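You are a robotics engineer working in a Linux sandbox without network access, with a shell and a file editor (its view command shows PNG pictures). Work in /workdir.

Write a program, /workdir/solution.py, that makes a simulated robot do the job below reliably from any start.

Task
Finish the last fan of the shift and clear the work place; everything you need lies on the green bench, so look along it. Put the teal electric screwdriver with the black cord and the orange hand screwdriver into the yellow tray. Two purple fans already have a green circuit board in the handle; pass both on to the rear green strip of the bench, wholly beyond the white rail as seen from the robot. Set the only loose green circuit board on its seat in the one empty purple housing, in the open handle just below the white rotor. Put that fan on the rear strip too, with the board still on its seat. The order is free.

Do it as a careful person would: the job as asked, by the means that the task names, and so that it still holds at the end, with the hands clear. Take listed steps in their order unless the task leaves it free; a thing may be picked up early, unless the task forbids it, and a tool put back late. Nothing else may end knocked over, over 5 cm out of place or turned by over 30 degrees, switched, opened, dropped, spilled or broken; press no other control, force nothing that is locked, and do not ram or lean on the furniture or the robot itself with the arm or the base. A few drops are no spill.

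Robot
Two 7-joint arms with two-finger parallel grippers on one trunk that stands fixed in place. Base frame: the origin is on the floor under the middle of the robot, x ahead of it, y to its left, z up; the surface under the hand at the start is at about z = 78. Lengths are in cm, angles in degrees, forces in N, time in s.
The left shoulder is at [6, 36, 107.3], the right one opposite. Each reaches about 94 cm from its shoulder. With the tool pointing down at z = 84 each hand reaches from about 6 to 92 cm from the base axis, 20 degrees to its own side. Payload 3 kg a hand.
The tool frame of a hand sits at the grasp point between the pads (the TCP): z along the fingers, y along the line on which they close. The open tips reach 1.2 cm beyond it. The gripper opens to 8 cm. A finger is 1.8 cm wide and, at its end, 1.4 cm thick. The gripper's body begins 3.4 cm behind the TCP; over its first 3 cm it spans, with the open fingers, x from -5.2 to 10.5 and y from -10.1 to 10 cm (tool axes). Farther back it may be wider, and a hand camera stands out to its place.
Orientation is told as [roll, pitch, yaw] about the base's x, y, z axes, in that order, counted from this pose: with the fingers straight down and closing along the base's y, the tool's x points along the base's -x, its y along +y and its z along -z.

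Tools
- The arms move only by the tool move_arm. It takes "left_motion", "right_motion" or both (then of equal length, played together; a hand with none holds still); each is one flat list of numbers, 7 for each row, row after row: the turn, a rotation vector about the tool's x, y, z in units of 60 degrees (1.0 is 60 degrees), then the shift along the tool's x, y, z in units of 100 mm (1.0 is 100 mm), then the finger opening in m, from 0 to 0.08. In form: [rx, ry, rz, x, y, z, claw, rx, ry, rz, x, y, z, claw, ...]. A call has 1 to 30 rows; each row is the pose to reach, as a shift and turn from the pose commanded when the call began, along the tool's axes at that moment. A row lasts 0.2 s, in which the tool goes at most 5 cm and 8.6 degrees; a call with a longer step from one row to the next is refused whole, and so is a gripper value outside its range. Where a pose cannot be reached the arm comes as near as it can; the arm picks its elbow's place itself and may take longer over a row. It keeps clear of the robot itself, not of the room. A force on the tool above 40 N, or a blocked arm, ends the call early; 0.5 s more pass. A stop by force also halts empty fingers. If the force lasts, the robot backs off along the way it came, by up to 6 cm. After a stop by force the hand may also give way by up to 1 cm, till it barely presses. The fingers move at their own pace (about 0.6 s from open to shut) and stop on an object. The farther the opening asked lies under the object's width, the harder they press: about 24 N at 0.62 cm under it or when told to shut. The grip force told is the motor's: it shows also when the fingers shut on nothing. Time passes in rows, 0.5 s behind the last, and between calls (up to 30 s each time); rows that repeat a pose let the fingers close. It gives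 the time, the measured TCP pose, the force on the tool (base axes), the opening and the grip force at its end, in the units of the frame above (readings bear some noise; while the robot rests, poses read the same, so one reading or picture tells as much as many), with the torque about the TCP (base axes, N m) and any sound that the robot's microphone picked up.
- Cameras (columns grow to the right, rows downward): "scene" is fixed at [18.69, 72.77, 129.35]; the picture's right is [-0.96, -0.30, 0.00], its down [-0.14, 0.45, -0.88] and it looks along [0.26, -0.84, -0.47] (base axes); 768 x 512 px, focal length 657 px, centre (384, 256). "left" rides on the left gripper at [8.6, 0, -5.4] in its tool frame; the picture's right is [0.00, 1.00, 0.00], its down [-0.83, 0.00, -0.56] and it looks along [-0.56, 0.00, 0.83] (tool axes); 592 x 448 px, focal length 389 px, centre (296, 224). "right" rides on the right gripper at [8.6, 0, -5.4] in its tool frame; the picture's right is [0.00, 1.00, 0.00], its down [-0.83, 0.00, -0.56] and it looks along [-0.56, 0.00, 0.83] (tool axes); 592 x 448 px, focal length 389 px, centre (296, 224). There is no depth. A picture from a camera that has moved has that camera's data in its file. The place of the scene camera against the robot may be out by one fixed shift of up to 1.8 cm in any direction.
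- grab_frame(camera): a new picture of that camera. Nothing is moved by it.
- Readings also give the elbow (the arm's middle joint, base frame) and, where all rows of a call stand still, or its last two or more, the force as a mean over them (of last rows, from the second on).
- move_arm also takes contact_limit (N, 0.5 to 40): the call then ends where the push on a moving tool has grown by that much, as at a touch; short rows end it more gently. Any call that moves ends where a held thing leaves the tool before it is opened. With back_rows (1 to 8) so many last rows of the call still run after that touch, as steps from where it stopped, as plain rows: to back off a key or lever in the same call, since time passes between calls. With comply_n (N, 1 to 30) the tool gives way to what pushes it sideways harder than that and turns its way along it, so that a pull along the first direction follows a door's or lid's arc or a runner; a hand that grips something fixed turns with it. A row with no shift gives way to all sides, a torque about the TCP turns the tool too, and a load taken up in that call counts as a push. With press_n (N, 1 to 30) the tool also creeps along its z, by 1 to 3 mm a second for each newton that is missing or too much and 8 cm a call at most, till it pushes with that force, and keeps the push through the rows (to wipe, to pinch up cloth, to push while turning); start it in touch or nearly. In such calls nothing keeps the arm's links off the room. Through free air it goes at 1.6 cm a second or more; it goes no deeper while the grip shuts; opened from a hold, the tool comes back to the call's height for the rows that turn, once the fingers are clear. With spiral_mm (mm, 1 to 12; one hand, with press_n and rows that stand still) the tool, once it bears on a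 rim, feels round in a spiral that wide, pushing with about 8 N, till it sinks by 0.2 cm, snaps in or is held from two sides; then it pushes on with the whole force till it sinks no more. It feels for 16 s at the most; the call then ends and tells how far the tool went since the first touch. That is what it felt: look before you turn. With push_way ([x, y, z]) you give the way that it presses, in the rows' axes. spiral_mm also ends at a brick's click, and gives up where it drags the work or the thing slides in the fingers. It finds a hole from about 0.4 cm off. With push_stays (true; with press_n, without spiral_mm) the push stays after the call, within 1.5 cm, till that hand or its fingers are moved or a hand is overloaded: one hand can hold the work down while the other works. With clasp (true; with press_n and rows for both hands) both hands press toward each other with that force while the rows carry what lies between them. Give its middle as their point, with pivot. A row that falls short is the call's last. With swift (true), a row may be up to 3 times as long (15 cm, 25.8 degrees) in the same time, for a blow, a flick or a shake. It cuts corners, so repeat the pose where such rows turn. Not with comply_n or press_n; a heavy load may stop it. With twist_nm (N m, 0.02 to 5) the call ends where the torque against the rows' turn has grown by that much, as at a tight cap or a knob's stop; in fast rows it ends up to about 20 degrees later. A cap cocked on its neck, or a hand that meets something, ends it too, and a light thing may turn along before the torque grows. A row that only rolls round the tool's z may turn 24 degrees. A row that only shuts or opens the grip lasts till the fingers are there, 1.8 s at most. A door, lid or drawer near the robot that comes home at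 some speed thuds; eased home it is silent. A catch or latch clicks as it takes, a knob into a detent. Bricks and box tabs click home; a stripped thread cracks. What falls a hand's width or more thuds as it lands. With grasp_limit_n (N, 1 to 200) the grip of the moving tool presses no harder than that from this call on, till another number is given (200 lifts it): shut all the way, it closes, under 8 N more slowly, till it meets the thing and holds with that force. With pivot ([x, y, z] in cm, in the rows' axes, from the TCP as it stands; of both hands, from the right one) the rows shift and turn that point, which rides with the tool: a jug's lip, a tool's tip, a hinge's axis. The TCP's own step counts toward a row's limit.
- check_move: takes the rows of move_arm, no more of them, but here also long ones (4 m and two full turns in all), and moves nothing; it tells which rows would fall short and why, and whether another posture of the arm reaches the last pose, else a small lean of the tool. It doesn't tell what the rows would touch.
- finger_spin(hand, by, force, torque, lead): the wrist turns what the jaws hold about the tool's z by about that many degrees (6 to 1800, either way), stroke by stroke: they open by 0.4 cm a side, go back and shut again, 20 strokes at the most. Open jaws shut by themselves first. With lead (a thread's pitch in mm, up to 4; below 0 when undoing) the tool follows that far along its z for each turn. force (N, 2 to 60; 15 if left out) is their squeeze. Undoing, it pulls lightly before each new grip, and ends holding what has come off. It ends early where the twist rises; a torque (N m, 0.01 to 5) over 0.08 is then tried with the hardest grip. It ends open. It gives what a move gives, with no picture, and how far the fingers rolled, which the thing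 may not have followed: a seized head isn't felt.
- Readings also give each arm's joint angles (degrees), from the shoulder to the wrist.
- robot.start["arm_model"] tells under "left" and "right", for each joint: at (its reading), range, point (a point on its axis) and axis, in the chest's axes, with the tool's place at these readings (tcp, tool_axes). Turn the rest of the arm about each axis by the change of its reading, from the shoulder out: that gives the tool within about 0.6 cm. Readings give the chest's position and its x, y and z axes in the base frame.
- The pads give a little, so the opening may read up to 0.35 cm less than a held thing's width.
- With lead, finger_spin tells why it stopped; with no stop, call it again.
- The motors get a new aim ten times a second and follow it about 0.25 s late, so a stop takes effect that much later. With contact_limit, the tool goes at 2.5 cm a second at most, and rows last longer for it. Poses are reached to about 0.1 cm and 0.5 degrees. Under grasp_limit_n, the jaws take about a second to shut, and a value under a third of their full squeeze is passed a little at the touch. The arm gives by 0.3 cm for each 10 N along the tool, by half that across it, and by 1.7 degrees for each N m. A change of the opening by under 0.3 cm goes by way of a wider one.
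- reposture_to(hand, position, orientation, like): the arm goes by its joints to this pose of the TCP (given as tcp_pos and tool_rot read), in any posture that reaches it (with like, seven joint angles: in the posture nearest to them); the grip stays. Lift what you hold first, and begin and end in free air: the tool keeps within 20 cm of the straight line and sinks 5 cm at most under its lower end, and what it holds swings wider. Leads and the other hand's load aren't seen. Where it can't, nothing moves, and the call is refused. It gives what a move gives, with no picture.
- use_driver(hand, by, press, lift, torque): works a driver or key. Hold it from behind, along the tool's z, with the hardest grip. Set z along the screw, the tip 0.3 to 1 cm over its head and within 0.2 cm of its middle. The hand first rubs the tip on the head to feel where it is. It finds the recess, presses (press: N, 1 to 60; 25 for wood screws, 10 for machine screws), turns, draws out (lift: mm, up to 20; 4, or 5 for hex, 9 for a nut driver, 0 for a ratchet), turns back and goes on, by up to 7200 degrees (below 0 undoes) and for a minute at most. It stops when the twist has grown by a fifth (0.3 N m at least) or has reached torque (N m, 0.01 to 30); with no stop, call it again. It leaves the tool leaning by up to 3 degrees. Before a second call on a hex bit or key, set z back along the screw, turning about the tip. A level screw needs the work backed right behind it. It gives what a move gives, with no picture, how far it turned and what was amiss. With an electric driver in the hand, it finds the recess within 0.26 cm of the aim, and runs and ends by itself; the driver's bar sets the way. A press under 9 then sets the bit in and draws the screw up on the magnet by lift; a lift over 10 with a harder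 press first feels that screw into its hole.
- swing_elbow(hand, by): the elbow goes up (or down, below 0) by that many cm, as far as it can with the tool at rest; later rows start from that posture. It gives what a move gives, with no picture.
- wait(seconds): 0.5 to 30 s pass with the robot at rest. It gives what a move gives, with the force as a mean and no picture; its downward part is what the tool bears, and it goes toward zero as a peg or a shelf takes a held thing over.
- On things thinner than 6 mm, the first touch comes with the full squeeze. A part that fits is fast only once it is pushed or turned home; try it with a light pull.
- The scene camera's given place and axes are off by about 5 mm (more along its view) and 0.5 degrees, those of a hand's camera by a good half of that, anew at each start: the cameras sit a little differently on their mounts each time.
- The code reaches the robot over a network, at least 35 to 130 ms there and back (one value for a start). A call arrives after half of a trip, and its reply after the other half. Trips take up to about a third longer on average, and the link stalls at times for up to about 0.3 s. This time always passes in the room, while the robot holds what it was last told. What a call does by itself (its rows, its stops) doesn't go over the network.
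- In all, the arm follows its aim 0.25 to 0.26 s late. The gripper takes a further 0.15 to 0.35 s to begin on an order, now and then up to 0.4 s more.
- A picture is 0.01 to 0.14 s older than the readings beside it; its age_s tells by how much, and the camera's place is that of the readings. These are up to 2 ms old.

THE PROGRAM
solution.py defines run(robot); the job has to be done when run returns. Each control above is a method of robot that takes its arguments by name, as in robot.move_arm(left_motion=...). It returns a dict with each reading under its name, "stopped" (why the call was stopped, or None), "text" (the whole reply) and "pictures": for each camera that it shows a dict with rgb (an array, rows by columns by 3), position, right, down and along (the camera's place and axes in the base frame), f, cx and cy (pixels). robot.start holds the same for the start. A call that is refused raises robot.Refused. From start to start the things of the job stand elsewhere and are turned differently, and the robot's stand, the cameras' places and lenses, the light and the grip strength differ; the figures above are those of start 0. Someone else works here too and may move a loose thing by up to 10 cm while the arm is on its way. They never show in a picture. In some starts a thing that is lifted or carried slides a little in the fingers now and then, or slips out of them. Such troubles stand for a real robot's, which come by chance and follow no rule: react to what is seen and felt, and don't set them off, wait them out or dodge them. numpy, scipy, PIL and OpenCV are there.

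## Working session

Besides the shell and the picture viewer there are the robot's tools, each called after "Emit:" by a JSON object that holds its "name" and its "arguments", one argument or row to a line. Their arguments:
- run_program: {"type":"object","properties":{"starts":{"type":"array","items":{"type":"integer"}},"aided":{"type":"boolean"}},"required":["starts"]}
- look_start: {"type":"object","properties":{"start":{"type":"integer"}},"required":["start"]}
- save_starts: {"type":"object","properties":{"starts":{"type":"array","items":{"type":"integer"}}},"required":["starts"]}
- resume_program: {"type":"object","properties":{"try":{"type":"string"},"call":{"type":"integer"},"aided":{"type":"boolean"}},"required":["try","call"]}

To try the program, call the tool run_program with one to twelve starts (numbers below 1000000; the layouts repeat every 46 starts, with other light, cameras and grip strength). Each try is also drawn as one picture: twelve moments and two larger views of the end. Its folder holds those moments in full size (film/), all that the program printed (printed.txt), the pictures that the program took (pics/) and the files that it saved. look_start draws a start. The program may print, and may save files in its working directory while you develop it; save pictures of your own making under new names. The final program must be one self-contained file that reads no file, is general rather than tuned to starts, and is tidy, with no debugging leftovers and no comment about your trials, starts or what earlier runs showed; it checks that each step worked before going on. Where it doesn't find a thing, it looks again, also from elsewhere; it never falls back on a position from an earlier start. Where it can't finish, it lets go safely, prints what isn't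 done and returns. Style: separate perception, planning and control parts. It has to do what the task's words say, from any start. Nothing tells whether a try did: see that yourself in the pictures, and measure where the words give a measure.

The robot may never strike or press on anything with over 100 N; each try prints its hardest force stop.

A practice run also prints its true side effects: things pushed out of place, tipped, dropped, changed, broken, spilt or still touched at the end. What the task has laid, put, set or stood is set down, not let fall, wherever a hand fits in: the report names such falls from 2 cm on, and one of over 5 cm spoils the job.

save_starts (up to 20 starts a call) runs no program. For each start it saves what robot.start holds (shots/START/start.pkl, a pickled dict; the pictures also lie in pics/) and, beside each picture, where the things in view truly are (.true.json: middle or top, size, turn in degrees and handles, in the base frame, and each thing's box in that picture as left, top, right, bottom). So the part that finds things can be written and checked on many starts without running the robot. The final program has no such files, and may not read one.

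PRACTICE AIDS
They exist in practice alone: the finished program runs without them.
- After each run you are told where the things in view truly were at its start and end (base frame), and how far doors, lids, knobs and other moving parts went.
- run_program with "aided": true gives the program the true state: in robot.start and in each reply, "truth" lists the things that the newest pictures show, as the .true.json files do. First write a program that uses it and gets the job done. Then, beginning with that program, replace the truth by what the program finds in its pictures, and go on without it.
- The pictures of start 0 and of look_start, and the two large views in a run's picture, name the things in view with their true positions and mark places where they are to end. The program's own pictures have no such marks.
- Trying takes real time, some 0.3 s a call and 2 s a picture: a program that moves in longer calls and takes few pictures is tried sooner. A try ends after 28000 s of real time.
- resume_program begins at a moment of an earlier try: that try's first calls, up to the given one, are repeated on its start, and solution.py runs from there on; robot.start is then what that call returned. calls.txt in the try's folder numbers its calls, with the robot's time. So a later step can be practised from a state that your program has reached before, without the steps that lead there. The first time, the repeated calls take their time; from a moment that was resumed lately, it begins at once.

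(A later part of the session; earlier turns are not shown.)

```bash
cd /workdir && wc -l src/*.py && cat mk.sh ed.py && cat src/a_head.py src/b_models.py src/c0_view.py
```

```text
  116 src/a_head.py
  331 src/b_models.py
   93 src/c0_view.py
   95 src/c1_fit.py
   64 src/c2_search.py
  240 src/c3_bench.py
  193 src/d2_plan.py
  104 src/d_plan.py
  164 src/e_control.py
  410 src/f_job.py
 1810 total
#!/bin/bash
cat src/a_head.py src/b_models.py src/c0_view.py src/c1_fit.py src/c2_search.py src/c3_bench.py src/d_plan.py src/d2_plan.py src/e_control.py src/f_job.py "$@" > solution.py
python -c "import ast;ast.parse(open('solution.py').read())"
def sub(f,a,b,n=1):
    f='/workdir/src/'+f+'.py'
    s=open(f).read(); assert s.count(a)>=1,(f,a); open(f,'w').write(s.replace(a,b) if n==0 else s.replace(a,b,n))
def between(f,a,b,new):
    f='/workdir/src/'+f+'.py'
    s=open(f).read(); i=s.index(a); j=s.index(b,i) if b else len(s); open(f,'w').write(s[:i]+new+s[j:])
"""Finish the last fan and clear the bench.

Lengths are in cm and angles in degrees, in the robot's base frame unless a name says otherwise.
The parts: geometry, models of the things, perception, planning, control, and the job itself.
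"""
from collections import Counter
from contextlib import contextmanager, suppress
from copy import copy
from dataclasses import dataclass, replace
from functools import cached_property
from itertools import product

import cv2
import numpy as np
from scipy import ndimage
from scipy.optimize import least_squares
from scipy.spatial.transform import Rotation

# ----------------------------------------------------------------------------------------------
# Geometry
# ----------------------------------------------------------------------------------------------

BENCH_Z = 78.0
TRAVEL_Z = BENCH_Z + 12.0
UP = np.array([0.0, 0.0, 1.0])
TOOL_DOWN = np.diag([-1.0, 1.0, -1.0])
CAMERA_OFFSET = np.array([8.6, 0.0, -5.4])
CAMERA_AXIS = np.array([-0.5624, 0.0, 0.8269])
CAMERA_LEAN = 34.22
TIP_LENGTH = 1.2
WIDE_OPEN = 8.0
RELEASE = 0.9


def wrap(angle):
    return (angle + 180.0) % 360.0 - 180.0


@dataclass(frozen=True)
class Pose:
    """A frame: its origin, and its turn as yaw about z after pitch about y after roll about x."""
    pos: np.ndarray
    yaw: float = 0.0
    pitch: float = 0.0
    roll: float = 0.0

    @staticmethod
    def of(pos, rot):
        angles = np.arctan2([rot[1, 0], -rot[2, 0], rot[2, 1]], [rot[0, 0], np.hypot(rot[0, 0], rot[1, 0]), rot[2, 2]])
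        return Pose(np.array(pos, float), *np.degrees(angles))

    @cached_property
    def rot(self):
        angles = np.radians([self.yaw, self.pitch, self.roll])
        (cy, cp, cr), (sy, sp, sr) = np.cos(angles), np.sin(angles)
        return np.array([[cy * cp, cy * sp * sr - sy * cr, cy * sp * cr + sy * sr],
                         [sy * cp, sy * sp * sr + cy * cr, sy * sp * cr - cy * sr],
                         [-sp, cp * sr, cp * cr]])

    @property
    def values(self):
        return np.r_[self.pos, self.yaw, self.pitch, self.roll]

    @property
    def tool_axes(self):
        return self.rot @ TOOL_DOWN

    @property
    def tilt(self):
        return float(np.degrees(np.arccos(np.clip(self.rot[2, 2], -1.0, 1.0))))

    def world(self, points):
        return np.asarray(points, float) @ self.rot.T + self.pos

    def local(self, points):
        return (np.asarray(points, float) - self.pos) @ self.rot

    def __matmul__(self, other):
        return Pose.of(self.world(other.pos), self.rot @ other.rot)

    def inverse(self):
        return Pose.of(self.local(np.zeros(3)), self.rot.T)

    def shifted(self, shift):
        return replace(self, pos=self.pos + shift)

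    def raised(self, height):
        return self.shifted(UP * height)

    def turned(self, angle):
        return replace(self, yaw=self.yaw + angle)

    def backed(self, length):
        """Shifted along its own z."""
        return self.shifted(self.rot[:, 2] * length)

    def at_height(self, z):
        return self.raised(z - self.pos[2])


def pose(x, y, z, yaw=0.0, pitch=0.0, roll=0.0):
    return Pose(np.array([x, y, z], float), yaw, pitch, roll)


def turn_between(first, second):
    return float(np.degrees(Rotation.from_matrix(first.rot.T @ second.rot).magnitude()))


def distance(first, second):
    return float(np.linalg.norm(first.pos - second.pos))


def gaps(points, discs):
    """For each point and each disc (x, y, radius, ...), the level distance to the disc's rim."""
    return np.linalg.norm(points[..., None, :2] - discs[:, :2], axis=-1) - discs[:, 2]


# ----------------------------------------------------------------------------------------------
# Models of the things, each in its own frame
# ----------------------------------------------------------------------------------------------

@dataclass(frozen=True)
class Patch:
    """Level points that should answer to a colour layer."""
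    layer: str
    points: np.ndarray
    weight: float


@dataclass(frozen=True)
class Edge:
    """Points of an outline; the colour layer rises along their normals."""
    layer: str
    points: np.ndarray
    normals: np.ndarray


def spread(low, high, spacing):
    count = max(1, round(abs(high - low) / spacing))
    return low + (high - low) * (np.arange(count) + 0.5) / count


def area(layer, xs, ys, z, spacing, weight=1.0):
    x, y = np.meshgrid(spread(*xs, spacing), spread(*ys, spacing))
    return Patch(layer, np.c_[x.ravel(), y.ravel(), np.full(x.size, z)], weight)


def circle_points(centre, radius, z, count, arc=(0.0, 360.0)):
    angles = np.radians(spread(*arc, (arc[1] - arc[0]) / count))
    return np.c_[centre[0] + radius * np.cos(angles), centre[1] + radius * np.sin(angles), np.full(count, z)]


def hoop(layer, centre, radius, z, count, weight=1.0, arc=(0.0, 360.0)):
    return Patch(layer, circle_points(centre, radius, z, count, arc), weight)


def line(layer, start, end, z, spacing=0.2):
    """A straight edge whose left side answers more strongly."""
    start, run = np.array(start, float), np.subtract(end, start)
    length = np.linalg.norm(run)
    points = start + np.outer(spread(0.0, 1.0, spacing / length), run)
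    normal = np.array([-run[1], run[0], 0.0]) / length
    return [Edge(layer, np.c_[points, np.full(len(points), z)], np.tile(normal, (len(points), 1)))]


def box(layer, xs, ys, z, inside=1, sides="SENW", spacing=0.15):
    """The edges of a rectangle that answers more (inside=1) or less (-1) than what is around it."""
    (x0, x1), (y0, y1) = xs, ys
    runs = {"S": ((x0, y0), (x1, y0)), "E": ((x1, y0), (x1, y1)), "N": ((x1, y1), (x0, y1)), "W": ((x0, y1), (x0, y0))}
    return [edge for side in sides for edge in line(layer, *runs[side][::inside], z, spacing)]


def ring(layer, centre, radius, z, inside=1, count=12, arc=(0.0, 360.0)):
    points = circle_points(centre, radius, z, count, arc)
    return [Edge(layer, points, inside * (np.array([*centre, z]) - points) / radius)]


@dataclass(frozen=True, eq=False)
class Grip:
    """The hand's pose in a thing's frame, its opening beforehand, the width it meets and how hard it presses."""
    pose: Pose
    opening: float
    width: float
    force: float = 200.0


def either_way(place, *details):
    """A grip, and the same one with the camera on the other side."""
    return [Grip(place @ pose(0, 0, 0, turn), *details) for turn in (180.0, 0.0)]


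def snug(places, width):
    """Grips for tight places."""
    return [grip for place in places for grip in either_way(place, width + RELEASE, width)]


@dataclass(frozen=True, eq=False)
class Model:
    name: str
    patches: list
    edges: list
    anchor: Patch  # one telling point, from which a search starts
    grain: float  # how coarsely it may be searched for
    outline: list  # discs (x, y, radius, top) that cover it
    span: float = 36.0  # the camera's distance for a close look
    pass_mark: float = 0.72  # the least agreement of a match
    least_support: float = 0.25  # the least share of its edges that a close look has to bear out
    grips: tuple = ()  # lists of grips, the best first
    levels: tuple = (0.0,)  # the heights over the bench of what it may lie on
    rest: Pose = pose(0, 0, 0)  # how it lies on a level surface
    carry_height: float = 2.2  # how far over the bare bench it is carried

    @cached_property
    def underside(self):
        """Points (x, y, z, radius) under it: the middle of each disc of its outline, and that disc's rim."""
        bottom = -self.rest.pos[2]
        rims = np.vstack([circle_points(disc[:2], disc[2], bottom, 8) for disc in self.outline])
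        return np.vstack([[(x, y, bottom, radius) for x, y, radius, _ in self.outline], np.pad(rims, ((0, 0), (0, 1)))])


# The rail's frame has y along it and x away from the robot.
RAIL_HALF_WIDTH, RAIL_TOP = 2.0, 0.8
RAIL = Model(
    "white rail",
    patches=[area("pale", (-1.6, 1.6), (-45.0, 45.0), RAIL_TOP, 1.6, 2.0),
             *(area("bench", xs, (-45.0, 45.0), RAIL_TOP, 1.6) for xs in ((-3.4, -2.6), (2.4, 3.2)))],
    edges=box("ungreen", (-RAIL_HALF_WIDTH, RAIL_HALF_WIDTH), (-45.0, 45.0), RAIL_TOP, sides="EW", spacing=1.5),
    anchor=hoop("pale", (0.0, 0.0), 0.0, RAIL_TOP, 1),
    grain=0.5,
    outline=[],
)

# The hand's frame is that of its Pose: x away from the camera, y across the fingers, z up from the grasp point.
NEAR_FACE = pose(0, 0, 0, pitch=-90.0)


def finger_blocks(gap):
    """The corners of each finger's pad and of its shank."""
    shapes = ([(-1.15, 0.0), (-1.15, 1.5), (0.8, 0.0), (0.8, 1.6)], [(0.7, 0.8), (0.7, 1.9), (3.4, 0.8), (3.4, 4.6)])
    return [np.array([(x, side * (gap / 2 + y), z) for z, y in shape for x in (-width, width)])
            for side in (-1, 1) for shape, width in zip(shapes, (0.95, 1.2))]


def hand_underside(gap):
    """Points (x, y, z, radius) on the underside of the fingers, the gripper's body and its camera."""
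    fingers = [(x, side * (gap / 2 + y), z, 0.0) for side in (-1, 1) for x in (-0.9, 0.9)
               for y, z in ((0.0, -TIP_LENGTH), (1.5, -TIP_LENGTH), (1.9, 0.7), (2.8, 1.6), (3.7, 2.5))]
    body = [(x, y, 3.4, 0.0) for x in np.linspace(-5.2, 5.2, 5) for y in np.linspace(-10.1, 10.1, 9)]
    return np.array(fingers + body + [(x, y, 3.4, 0.0) for x in (-10.5, -8.0) for y in (-3.0, 0.0, 3.0)])


def finger_edges(gap):
    """In the frame NEAR_FACE: each finger's tip and back against the bench, and the seam between it and its pad."""
    edges = []
    for side in (-1, 1):
        tip = [(-0.99, side * (gap / 2 + y)) for y in (0.8, 0.2)][::side]
        seam = [(z, side * (gap / 2 + 0.97)) for z in (-0.6, 0.45)][::side]
        back = [(z, side * (gap / 2 + 1.48)) for z in (0.45, -0.6)][::side]
        edges += line("ungreen", *tip, 0.78, 0.04) + line("light", *seam, 0.9, 0.08) + line("ungreen", *back, 0.9, 0.1)
    return edges


# A fan lies open side up on its head. x runs across the handle, y towards the head, z up from the foot.
HEAD = (0.0, 4.8)
POSTS = ((-0.139, 0.249), (0.562, -1.767))
BOSSES = ((2.815, 3.284), (-2.783, 3.237))


def wall_edge(side, inset, z, inside, low, high):
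    """An edge along the top of a handle wall; the handle narrows towards its end."""
    return line("light", *[(side * (2.155 - inset + 0.0095 * y), y) for y in (low, high)][::side * inside], z, 0.3)


FAN_ENDS = [
    *(edge for boss in BOSSES for edge in ring("light", boss, 0.184, 3.605) + ring("light", boss, 0.077, 3.605, -1)),
    *ring("light", HEAD, 3.54, 3.56, 1, 14, (245, 300)), *ring("light", HEAD, 3.4, 3.58, -1, 20, (245, 345)),
    *ring("light", HEAD, 3.005, 3.6, 1, 20, (250, 345)),
    *(edge for xs in ((1.25, 1.9), (-1.9, -1.25)) for edge in box("light", xs, (-8.235, -8.093), 3.56, sides="SN")),
    *box("light", (-0.95, 0.95), (-8.532, -8.424), 3.46, sides="SN"),
]
FAN_SHELL = [
    *FAN_ENDS,
    *(edge for side, high in ((1, -0.8), (-1, 1.6))
      for edge in wall_edge(side, 0.0, 3.61, 1, -7.9, high) + wall_edge(side, 0.177, 3.7, -1, -7.9, high)),
    *box("light", (-1.0, 0.9), (-2.4, -2.245), 3.36, sides="SN"), *box("light", (-0.9, 0.8), (0.727, 0.88), 3.36, sides="SN"),
]
# What the hand's camera sees of a fan while the hand holds a board over the seat.
FAN_ASLANT = FAN_ENDS + wall_edge(1, 0.177, 3.7, -1, -7.9, -2.8) + wall_edge(-1, 0.09, 3.7, 1, -7.9, -3.5)
EMPTY_SEAT = [
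    *(edge for post in POSTS for edge in ring("light", post, 0.262, 3.065) + ring("light", post, 0.11, 3.065, -1)),
    *box("light", (-0.28, 0.5), (-0.845, -0.125), 2.39, -1),
]
FAN = Model(
    "fan",
    patches=[
        hoop("white", HEAD, 1.0, 5.0, 8, 2.0),
        hoop("pale", HEAD, 3.2, 3.8, 16),
        area("pale", (-1.5, 1.5), (-7.8, -2.8), 3.2, 1.0, 1.5),
        area("pale", (-2.0, -1.9), (-8.0, 1.5), 3.6, 0.9), area("pale", (1.9, 2.0), (-8.0, 1.5), 3.6, 0.9),
        area("bench", (-2.8, -2.6), (-8.0, -0.5), 3.0, 0.8), area("bench", (2.6, 2.8), (-8.0, -0.5), 3.0, 0.8),
        area("bench", (-2.0, 2.0), (-9.1, -8.9), 3.0, 0.8),
        hoop("bench", HEAD, 4.4, 3.0, 10, 0.5, arc=(20, 160)),
    ],
    edges=FAN_SHELL,
    anchor=hoop("white", HEAD, 0.0, 5.0, 1),
    grain=0.8,
    outline=[(*HEAD, 3.9, 5.0), *((x, y, 1.4, 4.2) for x in (-1.0, 1.0) for y in (-7.4, -5.6, -3.8, -2.0, -0.2))],
    span=18.0,
    least_support=0.4,
    grips=(either_way(pose(0.0, -4.6, 3.0, 90.0), 6.2, 4.2), snug([pose(0.0, y, 3.0, 90.0) for y in (-4.6, -6.3)], 4.2)),
    levels=(0.0, RAIL_TOP),
)

# The board's frame is in the middle of its plate's upper face, with x towards the USB socket.
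RINGS = ((-0.31, 1.006), (0.395, -1.004))
CHIPS = (((-1.36, -0.76), (0.44, 0.92)), ((-0.25, 0.055), (0.3, 0.585)), ((-0.66, -0.175), (-1.205, -0.905)))
SOCKETS = (((-1.584, -0.955), (-1.1, -0.1)), ((0.98, 1.585), (-1.355, -0.552)))
USB, COIL = ((0.97, 1.96), (0.19, 1.01)), ((0.28, 0.713), (-0.17, 0.785))
# Held by its narrow white socket, the board leaves its rim free to go into the housing.
SOCKET_GRIPS = either_way(pose(-1.1, -0.6, 0.28, pitch=-6.0) @ pose(0, 0, TIP_LENGTH), 1.5, 0.9, 8.0)
BOARD = Model(
    "circuit board",
    patches=[
        *(hoop("warm", centre, 0.18, 0.0, 6, 0.5) for centre in RINGS),
        *(area("warm", *socket, 0.5, 0.25, 0.7) for socket in SOCKETS),
        area("warm", (0.4, 0.6), (-0.1, 0.7), 0.15, 0.15),
        area("pale", (1.15, 1.85), (0.3, 0.9), 0.27, 0.25),
        *(area("dim", *chip, 0.1, 0.2, 0.4) for chip in CHIPS),
        area("cool", (-0.8, 0.1), (-0.75, 0.7), 0.0, 0.3, 0.7), area("cool", (0.9, 1.5), (-0.35, 0.0), 0.0, 0.2, 0.3),
        area("busy", (-1.4, 1.4), (-1.2, 1.2), 0.0, 0.5, 0.7),
        hoop("bare", (0.15, 0.0), 2.9, -0.2, 20, 2.0),
    ],
    edges=[
        *(edge for centre in RINGS for edge in ring("light", centre, 0.24, 0.0) + ring("light", centre, 0.11, 0.0, -1)),
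        *box("ungreen", *CHIPS[0], 0.05, sides="EW"), *box("ungreen", *CHIPS[1], 0.14), *box("ungreen", *CHIPS[2], 0.09),
        *(edge for socket in SOCKETS for edge in box("light", *socket, 0.525)),
        *box("ungreen", *USB, 0.27),
        *box("warmth", *COIL, 0.15),
    ],
    anchor=hoop("trim", (0.5, 0.3), 0.0, 0.15, 1),
    grain=0.25,
    outline=[(0.15, 0.0, 2.2, 1.0)],
    span=16.0,
    least_support=0.55,
    grips=(SOCKET_GRIPS + either_way(pose(0, 0, 0, pitch=-12.0) @ pose(0.17, 0.45, 0.9, 90.0), 4.8, 3.5, 8.0),),
    levels=(0.0, RAIL_TOP),
    rest=pose(0, 0, 0.44, pitch=12.0),
    carry_height=1.2,
)
# What the hand's own camera sees of a held board, looking over the USB socket at a slant.
HELD_BOARD = [edge for layer, xs, ys, z, inside, sides in (
    ("ungreen", (1.05, 1.9), (0.156, 1.065), 0.15, 1, "SN"), ("ungreen", (0.89, 1.9), (0.3, 0.9), 0.27, 1, "W"),
    ("ungreen", (1.0, 1.535), (-1.3, -0.6), 0.0, 1, "E"), ("ungreen", (1.05, 1.55), (-1.355, -0.575), 0.525, 1, "SN"),
    ("light", (0.966, 1.55), (-1.3, -0.6), 0.525, 1, "W"), ("warmth", (0.196, 0.68), (-0.158, 0.785), 0.15, 1, "SNW"),
    ("ungreen", (-0.25, 0.055), (0.29, 0.614), 0.14, 1, "SN"), ("ungreen", (-0.66, -0.175), (-1.24, -0.887), 0.09, 1, "SN"),
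    ("light", (-1.51, -0.991), (-0.95, -0.25), 0.525, 1, "E"), ("light", (-1.511, -1.071), (-0.95, -0.25), 0.525, -1, "EW"),
) for edge in box(layer, xs, ys, z, inside, sides, 0.08)] + ring("warmth", RINGS[0], 0.256, 0.0, 1, 20)
# Lines on the board that the motor's lead crosses when the board is under it, and when it is past the small socket too.
UNDER_MOTOR_LEAD = np.linspace((0.0, 0.6, 0.4), (1.7, 0.6, 0.4), 30)
BEHIND_SOCKET = np.linspace((0.0, -0.95, 0.525), (1.4, -0.95, 0.525), 30)
SEAT = pose(0.169, -0.76, 3.165)

# Both screwdrivers have x towards the tip and z up from what they lie on.
ELECTRIC = Model(
    "electric screwdriver",
    patches=[
        area("teal", (2.2, 8.0), (-1.9, 0.9), 3.0, 0.9, 2.0), area("teal", (-6.0, -1.0), (1.3, 2.1), 3.0, 0.8),
        area("teal", (-6.0, -1.0), (-2.2, -1.6), 2.8, 0.8, 0.5), area("teal", (-6.8, -5.8), (-1.2, 0.8), 2.8, 0.7, 0.5),
        area("white", (-4.0, -1.2), (-0.1, 0.8), 3.8, 0.7), area("dark", (9.6, 11.0), (-1.4, 0.5), 2.8, 0.7),
        area("ground", (-6.0, 11.0), (-3.9, -3.7), 1.5, 1.0, 0.7), area("ground", (7.0, 15.0), (2.0, 2.2), 1.5, 1.0, 0.5),
    ],
    edges=[
        *line("teal", (1.0, -2.33), (6.0, -2.25), 1.9, 0.3), *line("teal", (7.5, 1.35), (1.5, 1.5), 1.9, 0.3),
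        *line("teal", (-2.0, 2.57), (-4.8, 2.55), 1.9, 0.3), *line("teal", (-5.0, -2.55), (-3.2, -2.6), 1.9, 0.3),
        *line("teal", (8.85, -1.7), (8.85, -0.9), 2.6), *line("teal", (8.85, 0.0), (8.85, 0.8), 2.6),
        *line("teal", (-7.25, 0.2), (-7.25, -1.1), 2.3),
        *box("teal", (-4.2, -0.92), (-1.0, 0.95), 3.8, -1, spacing=0.3),
    ],
    anchor=hoop("teal", (5.0, -0.45), 0.0, 3.0, 1),
    grain=1.0,
    outline=[(-12.0, -0.4, 0.8, 2.5), (-10.8, 2.0, 0.8, 3.2), (-9.3, 0.7, 1.8, 2.8), (-7.0, 0.3, 2.2, 3.6),
             (7.0, -0.45, 2.0, 3.7), (10.0, -0.45, 1.7, 3.4),
             *((x, 0.0, radius, top) for x in (-4.0, -1.5, 1.0, 4.0) for radius, top in ((3.0, 2.9), (2.1, 3.8))),
             (13.0, -0.45, 1.1, 2.5), (15.0, -0.45, 0.9, 2.2), (16.4, -0.45, 0.6, 2.2)],
    span=26.0,
    pass_mark=0.62,
    grips=(either_way(pose(-0.75, 0.0, 1.9), 7.0, 5.05),
           snug([pose(-0.75, 0.0, z, pitch=pitch) for z in (1.9, 2.5) for pitch in (0.0, 12.0, -12.0)], 5.05),
           snug([pose(7.3, -0.45, z) for z in (1.9, 2.5)], 3.6) + snug([pose(-4.9, 0.0, z) for z in (1.9, 2.5)], 5.05)),
)
MANUAL = Model(
    "hand screwdriver",
    patches=[
        area("orange", (-10.4, -9.2), (-1.2, 1.2), 2.2, 0.5), area("orange", (-2.3, -0.3), (-1.0, 1.0), 2.2, 0.5, 2.0),
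        area("drab", (-8.6, -3.0), (-1.1, 1.1), 2.4, 0.7, 2.0), area("drab", (1.0, 8.0), (-0.1, 0.1), 1.4, 0.7, 0.5),
        area("ground", (-10.0, 8.0), (2.2, 2.4), 1.5, 1.2, 0.5), area("ground", (-10.0, 8.0), (-2.4, -2.2), 1.5, 1.2, 0.5),
    ],
    edges=[
        *box("orange", (-2.5, -0.05), (-0.7, 0.7), 2.3, sides="W"), *line("orange", (-0.05, 0.4), (-0.05, 0.9), 1.6),
        *line("orange", (-0.05, -0.9), (-0.05, -0.4), 1.6), *line("orange", (-10.65, 0.5), (-10.65, -0.5), 1.6),
        *box("orange", (-2.3, -0.5), (-1.3, 1.3), 1.5, sides="SN"),
        *box("ungreen", (-9.5, -5.0), (-1.62, 1.62), 1.55, sides="SN", spacing=0.3),
        *box("ungreen", (0.8, 8.2), (-0.28, 0.24), 1.4, sides="SN", spacing=0.5),
    ],
    anchor=hoop("orange", (-1.3, 0.0), 0.0, 2.2, 1),
    grain=0.7,
    outline=[*((x, 0.0, radius, top) for x in (-9.0, -7.0, -5.0, -3.0, -1.2) for radius, top in ((1.8, 2.4), (1.2, 3.2))),
             *((x, 0.0, 0.9, 1.8) for x in np.linspace(1.0, 9.0, 6))],
    span=24.0,
    grips=(either_way(pose(-4.3, 0.0, 1.9), 5.2, 3.1),
           snug([pose(-4.3, 0.0, z, pitch=pitch) for z in (1.9, 2.3) for pitch in (0.0, 12.0, -12.0)], 3.1),
           snug([pose(x, 0.0, z) for x in (-1.5, -7.0) for z in (1.9, 2.3)], 3.0)),
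)

# The tray and the box of screws have y along their length.
TRAY_FLOOR, TRAY_INSIDE = 0.3, np.array([10.0, 15.0])
TRAY = Model(
    "yellow tray",
    patches=[
        *(area("yellow", (x - 0.2, x + 0.2), (-14.0, 14.0), 4.0, 2.0) for x in (-10.2, 10.2)),
        *(area("yellow", (-9.0, 9.0), (y - 0.2, y + 0.2), 4.0, 2.0) for y in (-15.2, 15.2)),
        *(area("unyellow", (x - 0.2, x + 0.2), (-14.0, 14.0), 4.0, 2.0, 0.5) for x in (-12.0, 12.0)),
        *(area("unyellow", (-9.0, 9.0), (y - 0.2, y + 0.2), 4.0, 2.0, 0.5) for y in (-17.0, 17.0)),
    ],
    edges=[*box("yellow", (-11.0, 11.0), (-13.0, 13.0), 3.9, sides="EW", spacing=1.0),
           *box("yellow", (-8.0, 8.0), (-16.0, 16.0), 3.9, sides="SN", spacing=1.0)],
    anchor=hoop("yellow", (0.0, 0.0), 0.0, TRAY_FLOOR, 1),
    grain=2.0,
    outline=[*((x, y, 0.7, 4.0) for x in (-10.5, 10.5) for y in np.linspace(-15.5, 15.5, 32)),
             *((x, y, 0.7, 4.0) for x in np.linspace(-9.5, 9.5, 20) for y in (-15.5, 15.5))],
)
# Slantwise and side by side, the screwdrivers lie flat in the tray, with room around them for the fingers.
TRAY_LAYOUTS = ({MANUAL: pose(5.2, 2.7, TRAY_FLOOR, -74.6), ELECTRIC: pose(-1.1, -2.1, TRAY_FLOOR, 116.0)},
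                {MANUAL: pose(-5.2, 2.7, TRAY_FLOOR, -105.4), ELECTRIC: pose(1.1, -1.7, TRAY_FLOOR, 66.0)})
SCREW_BOX = Model(
    "box of screws",
    patches=[
        area("drab", (-4.2, 4.2), (-7.0, 7.0), 2.8, 1.2, 3.0), area("busy", (-3.5, 3.5), (-6.5, 6.5), 2.5, 1.5),
        *(area("bench", (x - 0.2, x + 0.2), (-7.0, 7.0), 2.0, 1.2, 0.5) for x in (-5.4, 5.4)),
        *(area("bench", (-4.0, 4.0), (y - 0.2, y + 0.2), 2.0, 1.2, 0.5) for y in (-8.2, 8.2)),
    ],
    edges=[],
    anchor=hoop("drab", (0.0, 0.0), 0.0, 2.8, 1),
    grain=1.5,
    outline=[(x, y, 1.7, 3.0) for x in np.linspace(-3.1, 3.1, 4) for y in np.linspace(-6.0, 6.0, 7)],
)


# ----------------------------------------------------------------------------------------------
# Perception
# ----------------------------------------------------------------------------------------------

def ramp(values, low, high):
    return np.clip((values - low) / (high - low), 0.0, 1.0)


def colour_layers(rgb):
    """For each name, how well each pixel answers to it, mostly from 0 to 1."""
    red, green, blue = cv2.split(rgb.astype(np.float32))
    light = (red + green + blue) / 3.0
    level = light + 15.0
    greenness = np.minimum(green - red, green - blue) / level
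    warmth = (red - blue) / level
    mean = cv2.GaussianBlur(light, (0, 0), 1.5)
    busy = ramp(np.sqrt(cv2.GaussianBlur((light - mean) ** 2, (0, 0), 1.5)) / (mean + 15.0), 0.03, 0.12)
    bench = ramp(greenness, 0.02, 0.08)
    neutral = (1.0 - bench) * ramp(np.abs(warmth), 0.45, 0.25)
    warm = ramp(warmth, 0.0, 0.12) * ramp(greenness, 0.2, 0.1)
    yellow = ramp(warmth, 0.25, 0.6) * ramp(green / (red + 1.0), 0.72, 0.82)
    return {
        "light": light / 255.0,
        "warmth": warmth,
        "ungreen": -np.clip(greenness, -0.1, 0.25) * 3.0,
        "bench": bench,
        "ground": np.maximum(bench, yellow),
        "bare": bench * (1.0 - busy),
        "busy": busy,
        "dark": ramp(light, 85.0, 55.0) * ramp(greenness, 0.3, 0.15),
        "pale": neutral * ramp(light, 40.0, 75.0),
        "white": neutral * ramp(light, 110.0, 160.0),
        "drab": neutral * ramp(light, 200.0, 150.0),
        "dim": ramp(light / (cv2.GaussianBlur(light, (0, 0), 8.0) + 1.0), 1.0, 0.85),
        "warm": warm,
        "trim": warm * busy,
        "cool": 1.0 - warm,
        "yellow": yellow,
        "unyellow": 1.0 - yellow,
        "orange": ramp(warmth, 0.25, 0.5) * ramp(green / (red + 1.0), 0.82, 0.72),
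        "red": ramp((red - green) / level, 0.4, 0.7),
        "teal": ramp(-warmth, 0.3, 0.55) * ramp((blue - green) / level, 0.0, 0.1),
    }


class View:
    """One picture of a hand's camera. mount is that camera's correction: a shift, then a turn."""

    def __init__(self, picture, tool, gap, mount):
        self.rgb = np.asarray(picture["rgb"])
        self.tool, self.gap, self.mount = tool, gap, mount
        self.told_position = tool.pos + tool.tool_axes @ CAMERA_OFFSET
        self.told_axes = Rotation.from_matrix(np.array([picture[k] for k in ("right", "down", "along")]).T).as_matrix()
        self.focal = float(picture["f"])
        self.centre = np.array([picture["cx"], picture["cy"]], float) - 0.5
        self.layers = colour_layers(self.rgb)
        self.clear = self.mask(finger_blocks(gap))

    def mask(self, blocks):
        """The pixels that none of these blocks, given by their corners in the hand's frame, hides."""
        clear = np.ones(self.rgb.shape[:2], np.uint8)
        for corners in blocks:
            cv2.fillConvexPoly(clear, cv2.convexHull(self.project(self.tool.world(corners)).round().astype(np.int32)), 0)
        clear[:2], clear[-2:], clear[:, :2], clear[:, -2:] = 0, 0, 0, 0
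        return clear.astype(bool)

    def camera(self, mount=None):
        mount = self.mount if mount is None else mount
        return (self.told_position + self.told_axes @ mount[:3],
                self.told_axes @ Rotation.from_rotvec(mount[3:], degrees=True).as_matrix())

    def project(self, points, mount=None):
        position, axes = self.camera(mount)
        seen = (points - position) @ axes
        return self.centre + self.focal * seen[..., :2] / np.maximum(seen[..., 2:], 0.5)

    def onto_level(self, pixels, z):
        position, axes = self.camera()
        rays = np.c_[(pixels - self.centre) / self.focal, np.ones(len(pixels))] @ axes.T
        return position + rays * ((z - position[2]) / np.minimum(rays[:, 2], -0.05))[:, None]

    def indices(self, pixels):
        height, width = self.clear.shape
        return (np.clip(pixels[..., 1] + 0.5, 0, height - 1).astype(np.intp),
                np.clip(pixels[..., 0] + 0.5, 0, width - 1).astype(np.intp))

    def shows(self, points):
        return self.clear[self.indices(self.project(points))]

    def sample(self, layer, pixels):
        return ndimage.map_coordinates(self.layers[layer], [pixels[..., 1], pixels[..., 0]], order=1, mode="nearest")
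```

```bash
cd /workdir && cat src/c1_fit.py src/c2_search.py
```

```text
@dataclass(frozen=True)
class Fit:
    """A thing's pose, and the share of its outline that the pictures bore out."""
    pose: Pose
    support: float


def find_edge(view, edge, place, reach):
    """Look along an edge's normals for its true place in a picture, up to reach cm either way."""
    pixels = view.project(place.world(edge.points))
    across = (view.project(place.world(edge.points + 0.01 * edge.normals)) - pixels) / 0.01
    along = view.project(place.world(edge.points + 0.01 * np.cross(UP, edge.normals))) - pixels
    normals = along[:, ::-1] * [1.0, -1.0] / np.linalg.norm(along, axis=1, keepdims=True)
    scale = np.sum(normals * across, axis=1)
    normals *= np.sign(scale)[:, None]
    span = max(2.0, reach * float(np.median(np.abs(scale))))
    offsets = np.arange(-np.ceil(span) - 1.5, np.ceil(span) + 1.6, 0.5)
    probes = pixels[:, None] + offsets[:, None] * normals[:, None]
    profile = sum(view.sample(edge.layer, probes + side * normals[:, None, ::-1] * [1.0, -1.0]) for side in (-1, 0, 1)) / 3
    slope = ndimage.gaussian_filter1d(profile, 1.4, order=1, mode="nearest") * 2.0
    left, middle, right = slope[:, 1:-3], slope[:, 2:-2], slope[:, 3:-1]
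    merit = middle * ((middle >= left) & (middle > right)) * np.exp(-0.5 * (offsets[2:-2] / span) ** 2)
    best = np.arange(len(pixels)), merit.argmax(axis=1)
    left, middle, right = left[best], middle[best], right[best]
    found = offsets[2:-2][best[1]] + 0.25 * (right - left) / np.maximum(2 * middle - left - right, 1e-6)
    seen = view.clear[view.indices(probes)].all(axis=1)
    weights = ramp(merit[best], 0.008, 0.04) * seen
    return pixels + normals * (found * (weights > 0))[:, None], normals, weights, seen


def gauss_newton_step(misses, values, weights, tolerance, expected, leeway):
    """One step of a fit that discounts misses beyond the tolerance and leans towards expected values."""
    now = misses(values)
    jacobian = np.array([misses(values + 1e-3 * nudge) - now for nudge in np.diag(leeway)]).T / 1e-3
    weighted = jacobian.T * (weights / (1.0 + (now / tolerance) ** 2))
    step = np.linalg.solve(weighted @ jacobian + np.eye(len(values)), weighted @ now + (values - expected) / leeway)
    return values - step * leeway


FLAT = np.array([1.0, 1.0, 0.0, 1.0, 0.0, 0.0])
LEVEL = np.array([1.0, 1.0, 1.0, 1.0, 0.0, 0.0])
ROUND = np.array([1.0, 1.0, 1.0, 1.0, 1.0, 0.0])
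FREE = np.ones(6)
MOUNT_LEEWAY = np.array([0.3, 0.3, 0.3, 0.15, 0.15, 0.15])


def fit_outline(edges, views, place, freedom=FLAT, reaches=(0.25, 0.12, 0.07, 0.05), calibrate=False):
    """Bring a pose to where the edges meet the pictures; with calibrate, the camera's mount too."""
    points = np.vstack([edge.points for edge in edges])
    state = np.r_[place.values, views[0].mount]
    free = np.flatnonzero(np.r_[freedom, np.full(6, calibrate)])
    start, leeway = state.copy(), np.array([2.0, 2.0, 1.0, 20.0, 10.0, 10.0, *MOUNT_LEEWAY])
    start[6:] *= not calibrate

    def misses(values, matches):
        state[free] = values
        world = pose(*state[:6]).world(points)
        return np.array([np.sum((view.project(world, state[6:] if calibrate else None) - pixels) * normals, axis=1)
                         for view, (pixels, normals, _, _) in zip(views, matches)])

    for reach in reaches:
        found = [[find_edge(view, edge, pose(*state[:6]), reach) for edge in edges] for view in views]
        matches = [[np.concatenate(part) for part in zip(*in_view)] for in_view in found]
        weights = np.array([match[2] for match in matches])
        for _ in range(3):
            state[free] = gauss_newton_step(lambda values: misses(values, matches).ravel(), state[free], weights.ravel(),
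                                            max(0.5, 6.0 * reach), start[free], leeway[free])
        if calibrate:
            views[0].mount[:] = state[6:]
    borne_out = (np.abs(misses(state[free], matches)) < 1.2) & (weights > 0.2)
    seen = np.array([match[3] for match in matches])
    return Fit(pose(*state[:6]), float(borne_out.sum() / max(seen.sum(), 0.4 * seen.size)))


def anchored(view, edges, place):
    """The view, with its camera shifted and turned till it shows the edges exactly at this pose."""
    error, moved = place @ fit_outline(edges, [view], place, FREE).pose.inverse(), copy(view)
    moved.told_position, moved.told_axes = error.world(view.told_position), error.rot @ view.told_axes
    return moved


def snap_outline(edges, views, places, radius, freedom=FLAT, tries=3):
    """The best fit within a radius of any of these poses, from the few shifts at which the edges show most contrast."""
    steps = np.arange(-radius, radius + 0.01, 0.08)
    shifts = np.stack([*np.meshgrid(steps, steps), np.zeros((len(steps),) * 2)], axis=-1)
    contrast = np.zeros((len(places), *shifts.shape[:2]))
    for (place, scores), view, edge in product(zip(places, contrast), views, edges):
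        inner, outer = (view.sample(edge.layer, view.project(place.world(edge.points + side * edge.normals) + shifts[:, :, None]))
                        for side in (0.05, -0.05))
        scores += np.clip(inner - outer, -0.15, 0.15).sum(axis=-1)
    peaks = np.argwhere(contrast == ndimage.maximum_filter(contrast, (3, 5, 5)))
    peaks = peaks[np.argsort(-contrast[tuple(peaks.T)])[:tries]]
    starts = [places[k].shifted(shifts[row, column]) for k, row, column in peaks]
    return max((fit_outline(edges, views, start, freedom) for start in starts), key=lambda fit: fit.support)


def agreement(model, views, places):
    """How well the pictures agree, from 0 to 1, with a model at each (x, y, z, yaw, pitch, roll)."""
    points = np.vstack([patch.points for patch in model.patches])
    turns = Rotation.from_euler("ZYX", places[:, 3:], degrees=True).as_matrix()
    world = points @ turns.transpose(0, 2, 1) + places[:, None, :3]
    ends = np.cumsum([len(patch.points) for patch in model.patches])
    total, seen = np.full(world.shape[:2], 0.004, np.float32), np.full(world.shape[:2], 0.01, np.float32)
    for view in views:
        near = np.flatnonzero(view.shows(world[:, ::12]).any(axis=1))
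        rows, columns = view.indices(view.project(world[near]))
        clear = view.clear[rows, columns]
        values = [view.layers[patch.layer][rows[:, end - len(patch.points):end], columns[:, end - len(patch.points):end]]
                  for patch, end in zip(model.patches, ends)]
        total[near] += np.hstack(values) * clear
        seen[near] += clear
    weights = np.concatenate([np.full(len(patch.points), patch.weight / len(patch.points)) for patch in model.patches])
    return (total / seen) @ weights / weights.sum()


def seeds(model, views, level, allowed):
    """Places of the model at rest on a level that put its anchor on a pixel of its colour."""
    anchor = model.rest.world(model.anchor.points[0])
    spots = []
    for view in views:
        rows, columns = np.nonzero((view.layers[model.anchor.layer] > 0.6) & view.clear)
        spots.append(view.onto_level(np.c_[columns, rows], level + anchor[2])[:, :2])
    spots = np.unique(np.round(np.vstack(spots) / model.grain), axis=0) * model.grain
    spots = spots[allowed(spots)] if len(spots) else spots
    turned = [pose(0, 0, level, yaw) @ pose(*-anchor[:2], 0.0) @ model.rest for yaw in range(0, 360, 12)]
    return np.vstack([np.pad(spots, ((0, 0), (0, 4))) + place.values for place in turned])


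def climb(model, views, place, freedom=FLAT):
    """The best agreement near a place, and where it is."""
    moves = np.array(list(product(*[(0.0, -1.0, 1.0) if free else (0.0,) for free in freedom])))
    for size in (0.5,) * int(freedom.sum()) + (0.25, 0.25, 0.25, 0.12, 0.12):
        places = place + moves * size * np.repeat([model.grain, 10.0], 3)
        scores = agreement(model, views, places)
        place = places[scores.argmax()]
    return float(scores.max()), pose(*place)


def search(model, views, allowed, count=1, level=BENCH_Z):
    """The poses of a model's best separate matches; allowed(points) picks where to look."""
    places = seeds(model, views, level, allowed)
    if not len(places):
        return []
    scores = np.concatenate([agreement(model, views, part) for part in np.array_split(places, len(places) // 3000 + 1)])
    found = []
    for _ in range(count + 4):
        if scores.max() <= 0.0:
            break
        place = places[scores.argmax()]
        found.append(climb(model, views, place))
        scores[(np.linalg.norm(places[:, :2] - place[:2], axis=1) < 4.0 * model.grain)
               & (np.abs(wrap(places[:, 3] - place[3])) < 40.0)] = 0.0
    matches = []
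    for score, place in sorted(found, key=lambda match: -match[0]):
        anchor = place.world(model.anchor.points)
        if score > model.pass_mark and all(np.linalg.norm(anchor - other.world(model.anchor.points)) > 5.0 for other in matches):
            matches.append(place)
    return matches[:count]
```

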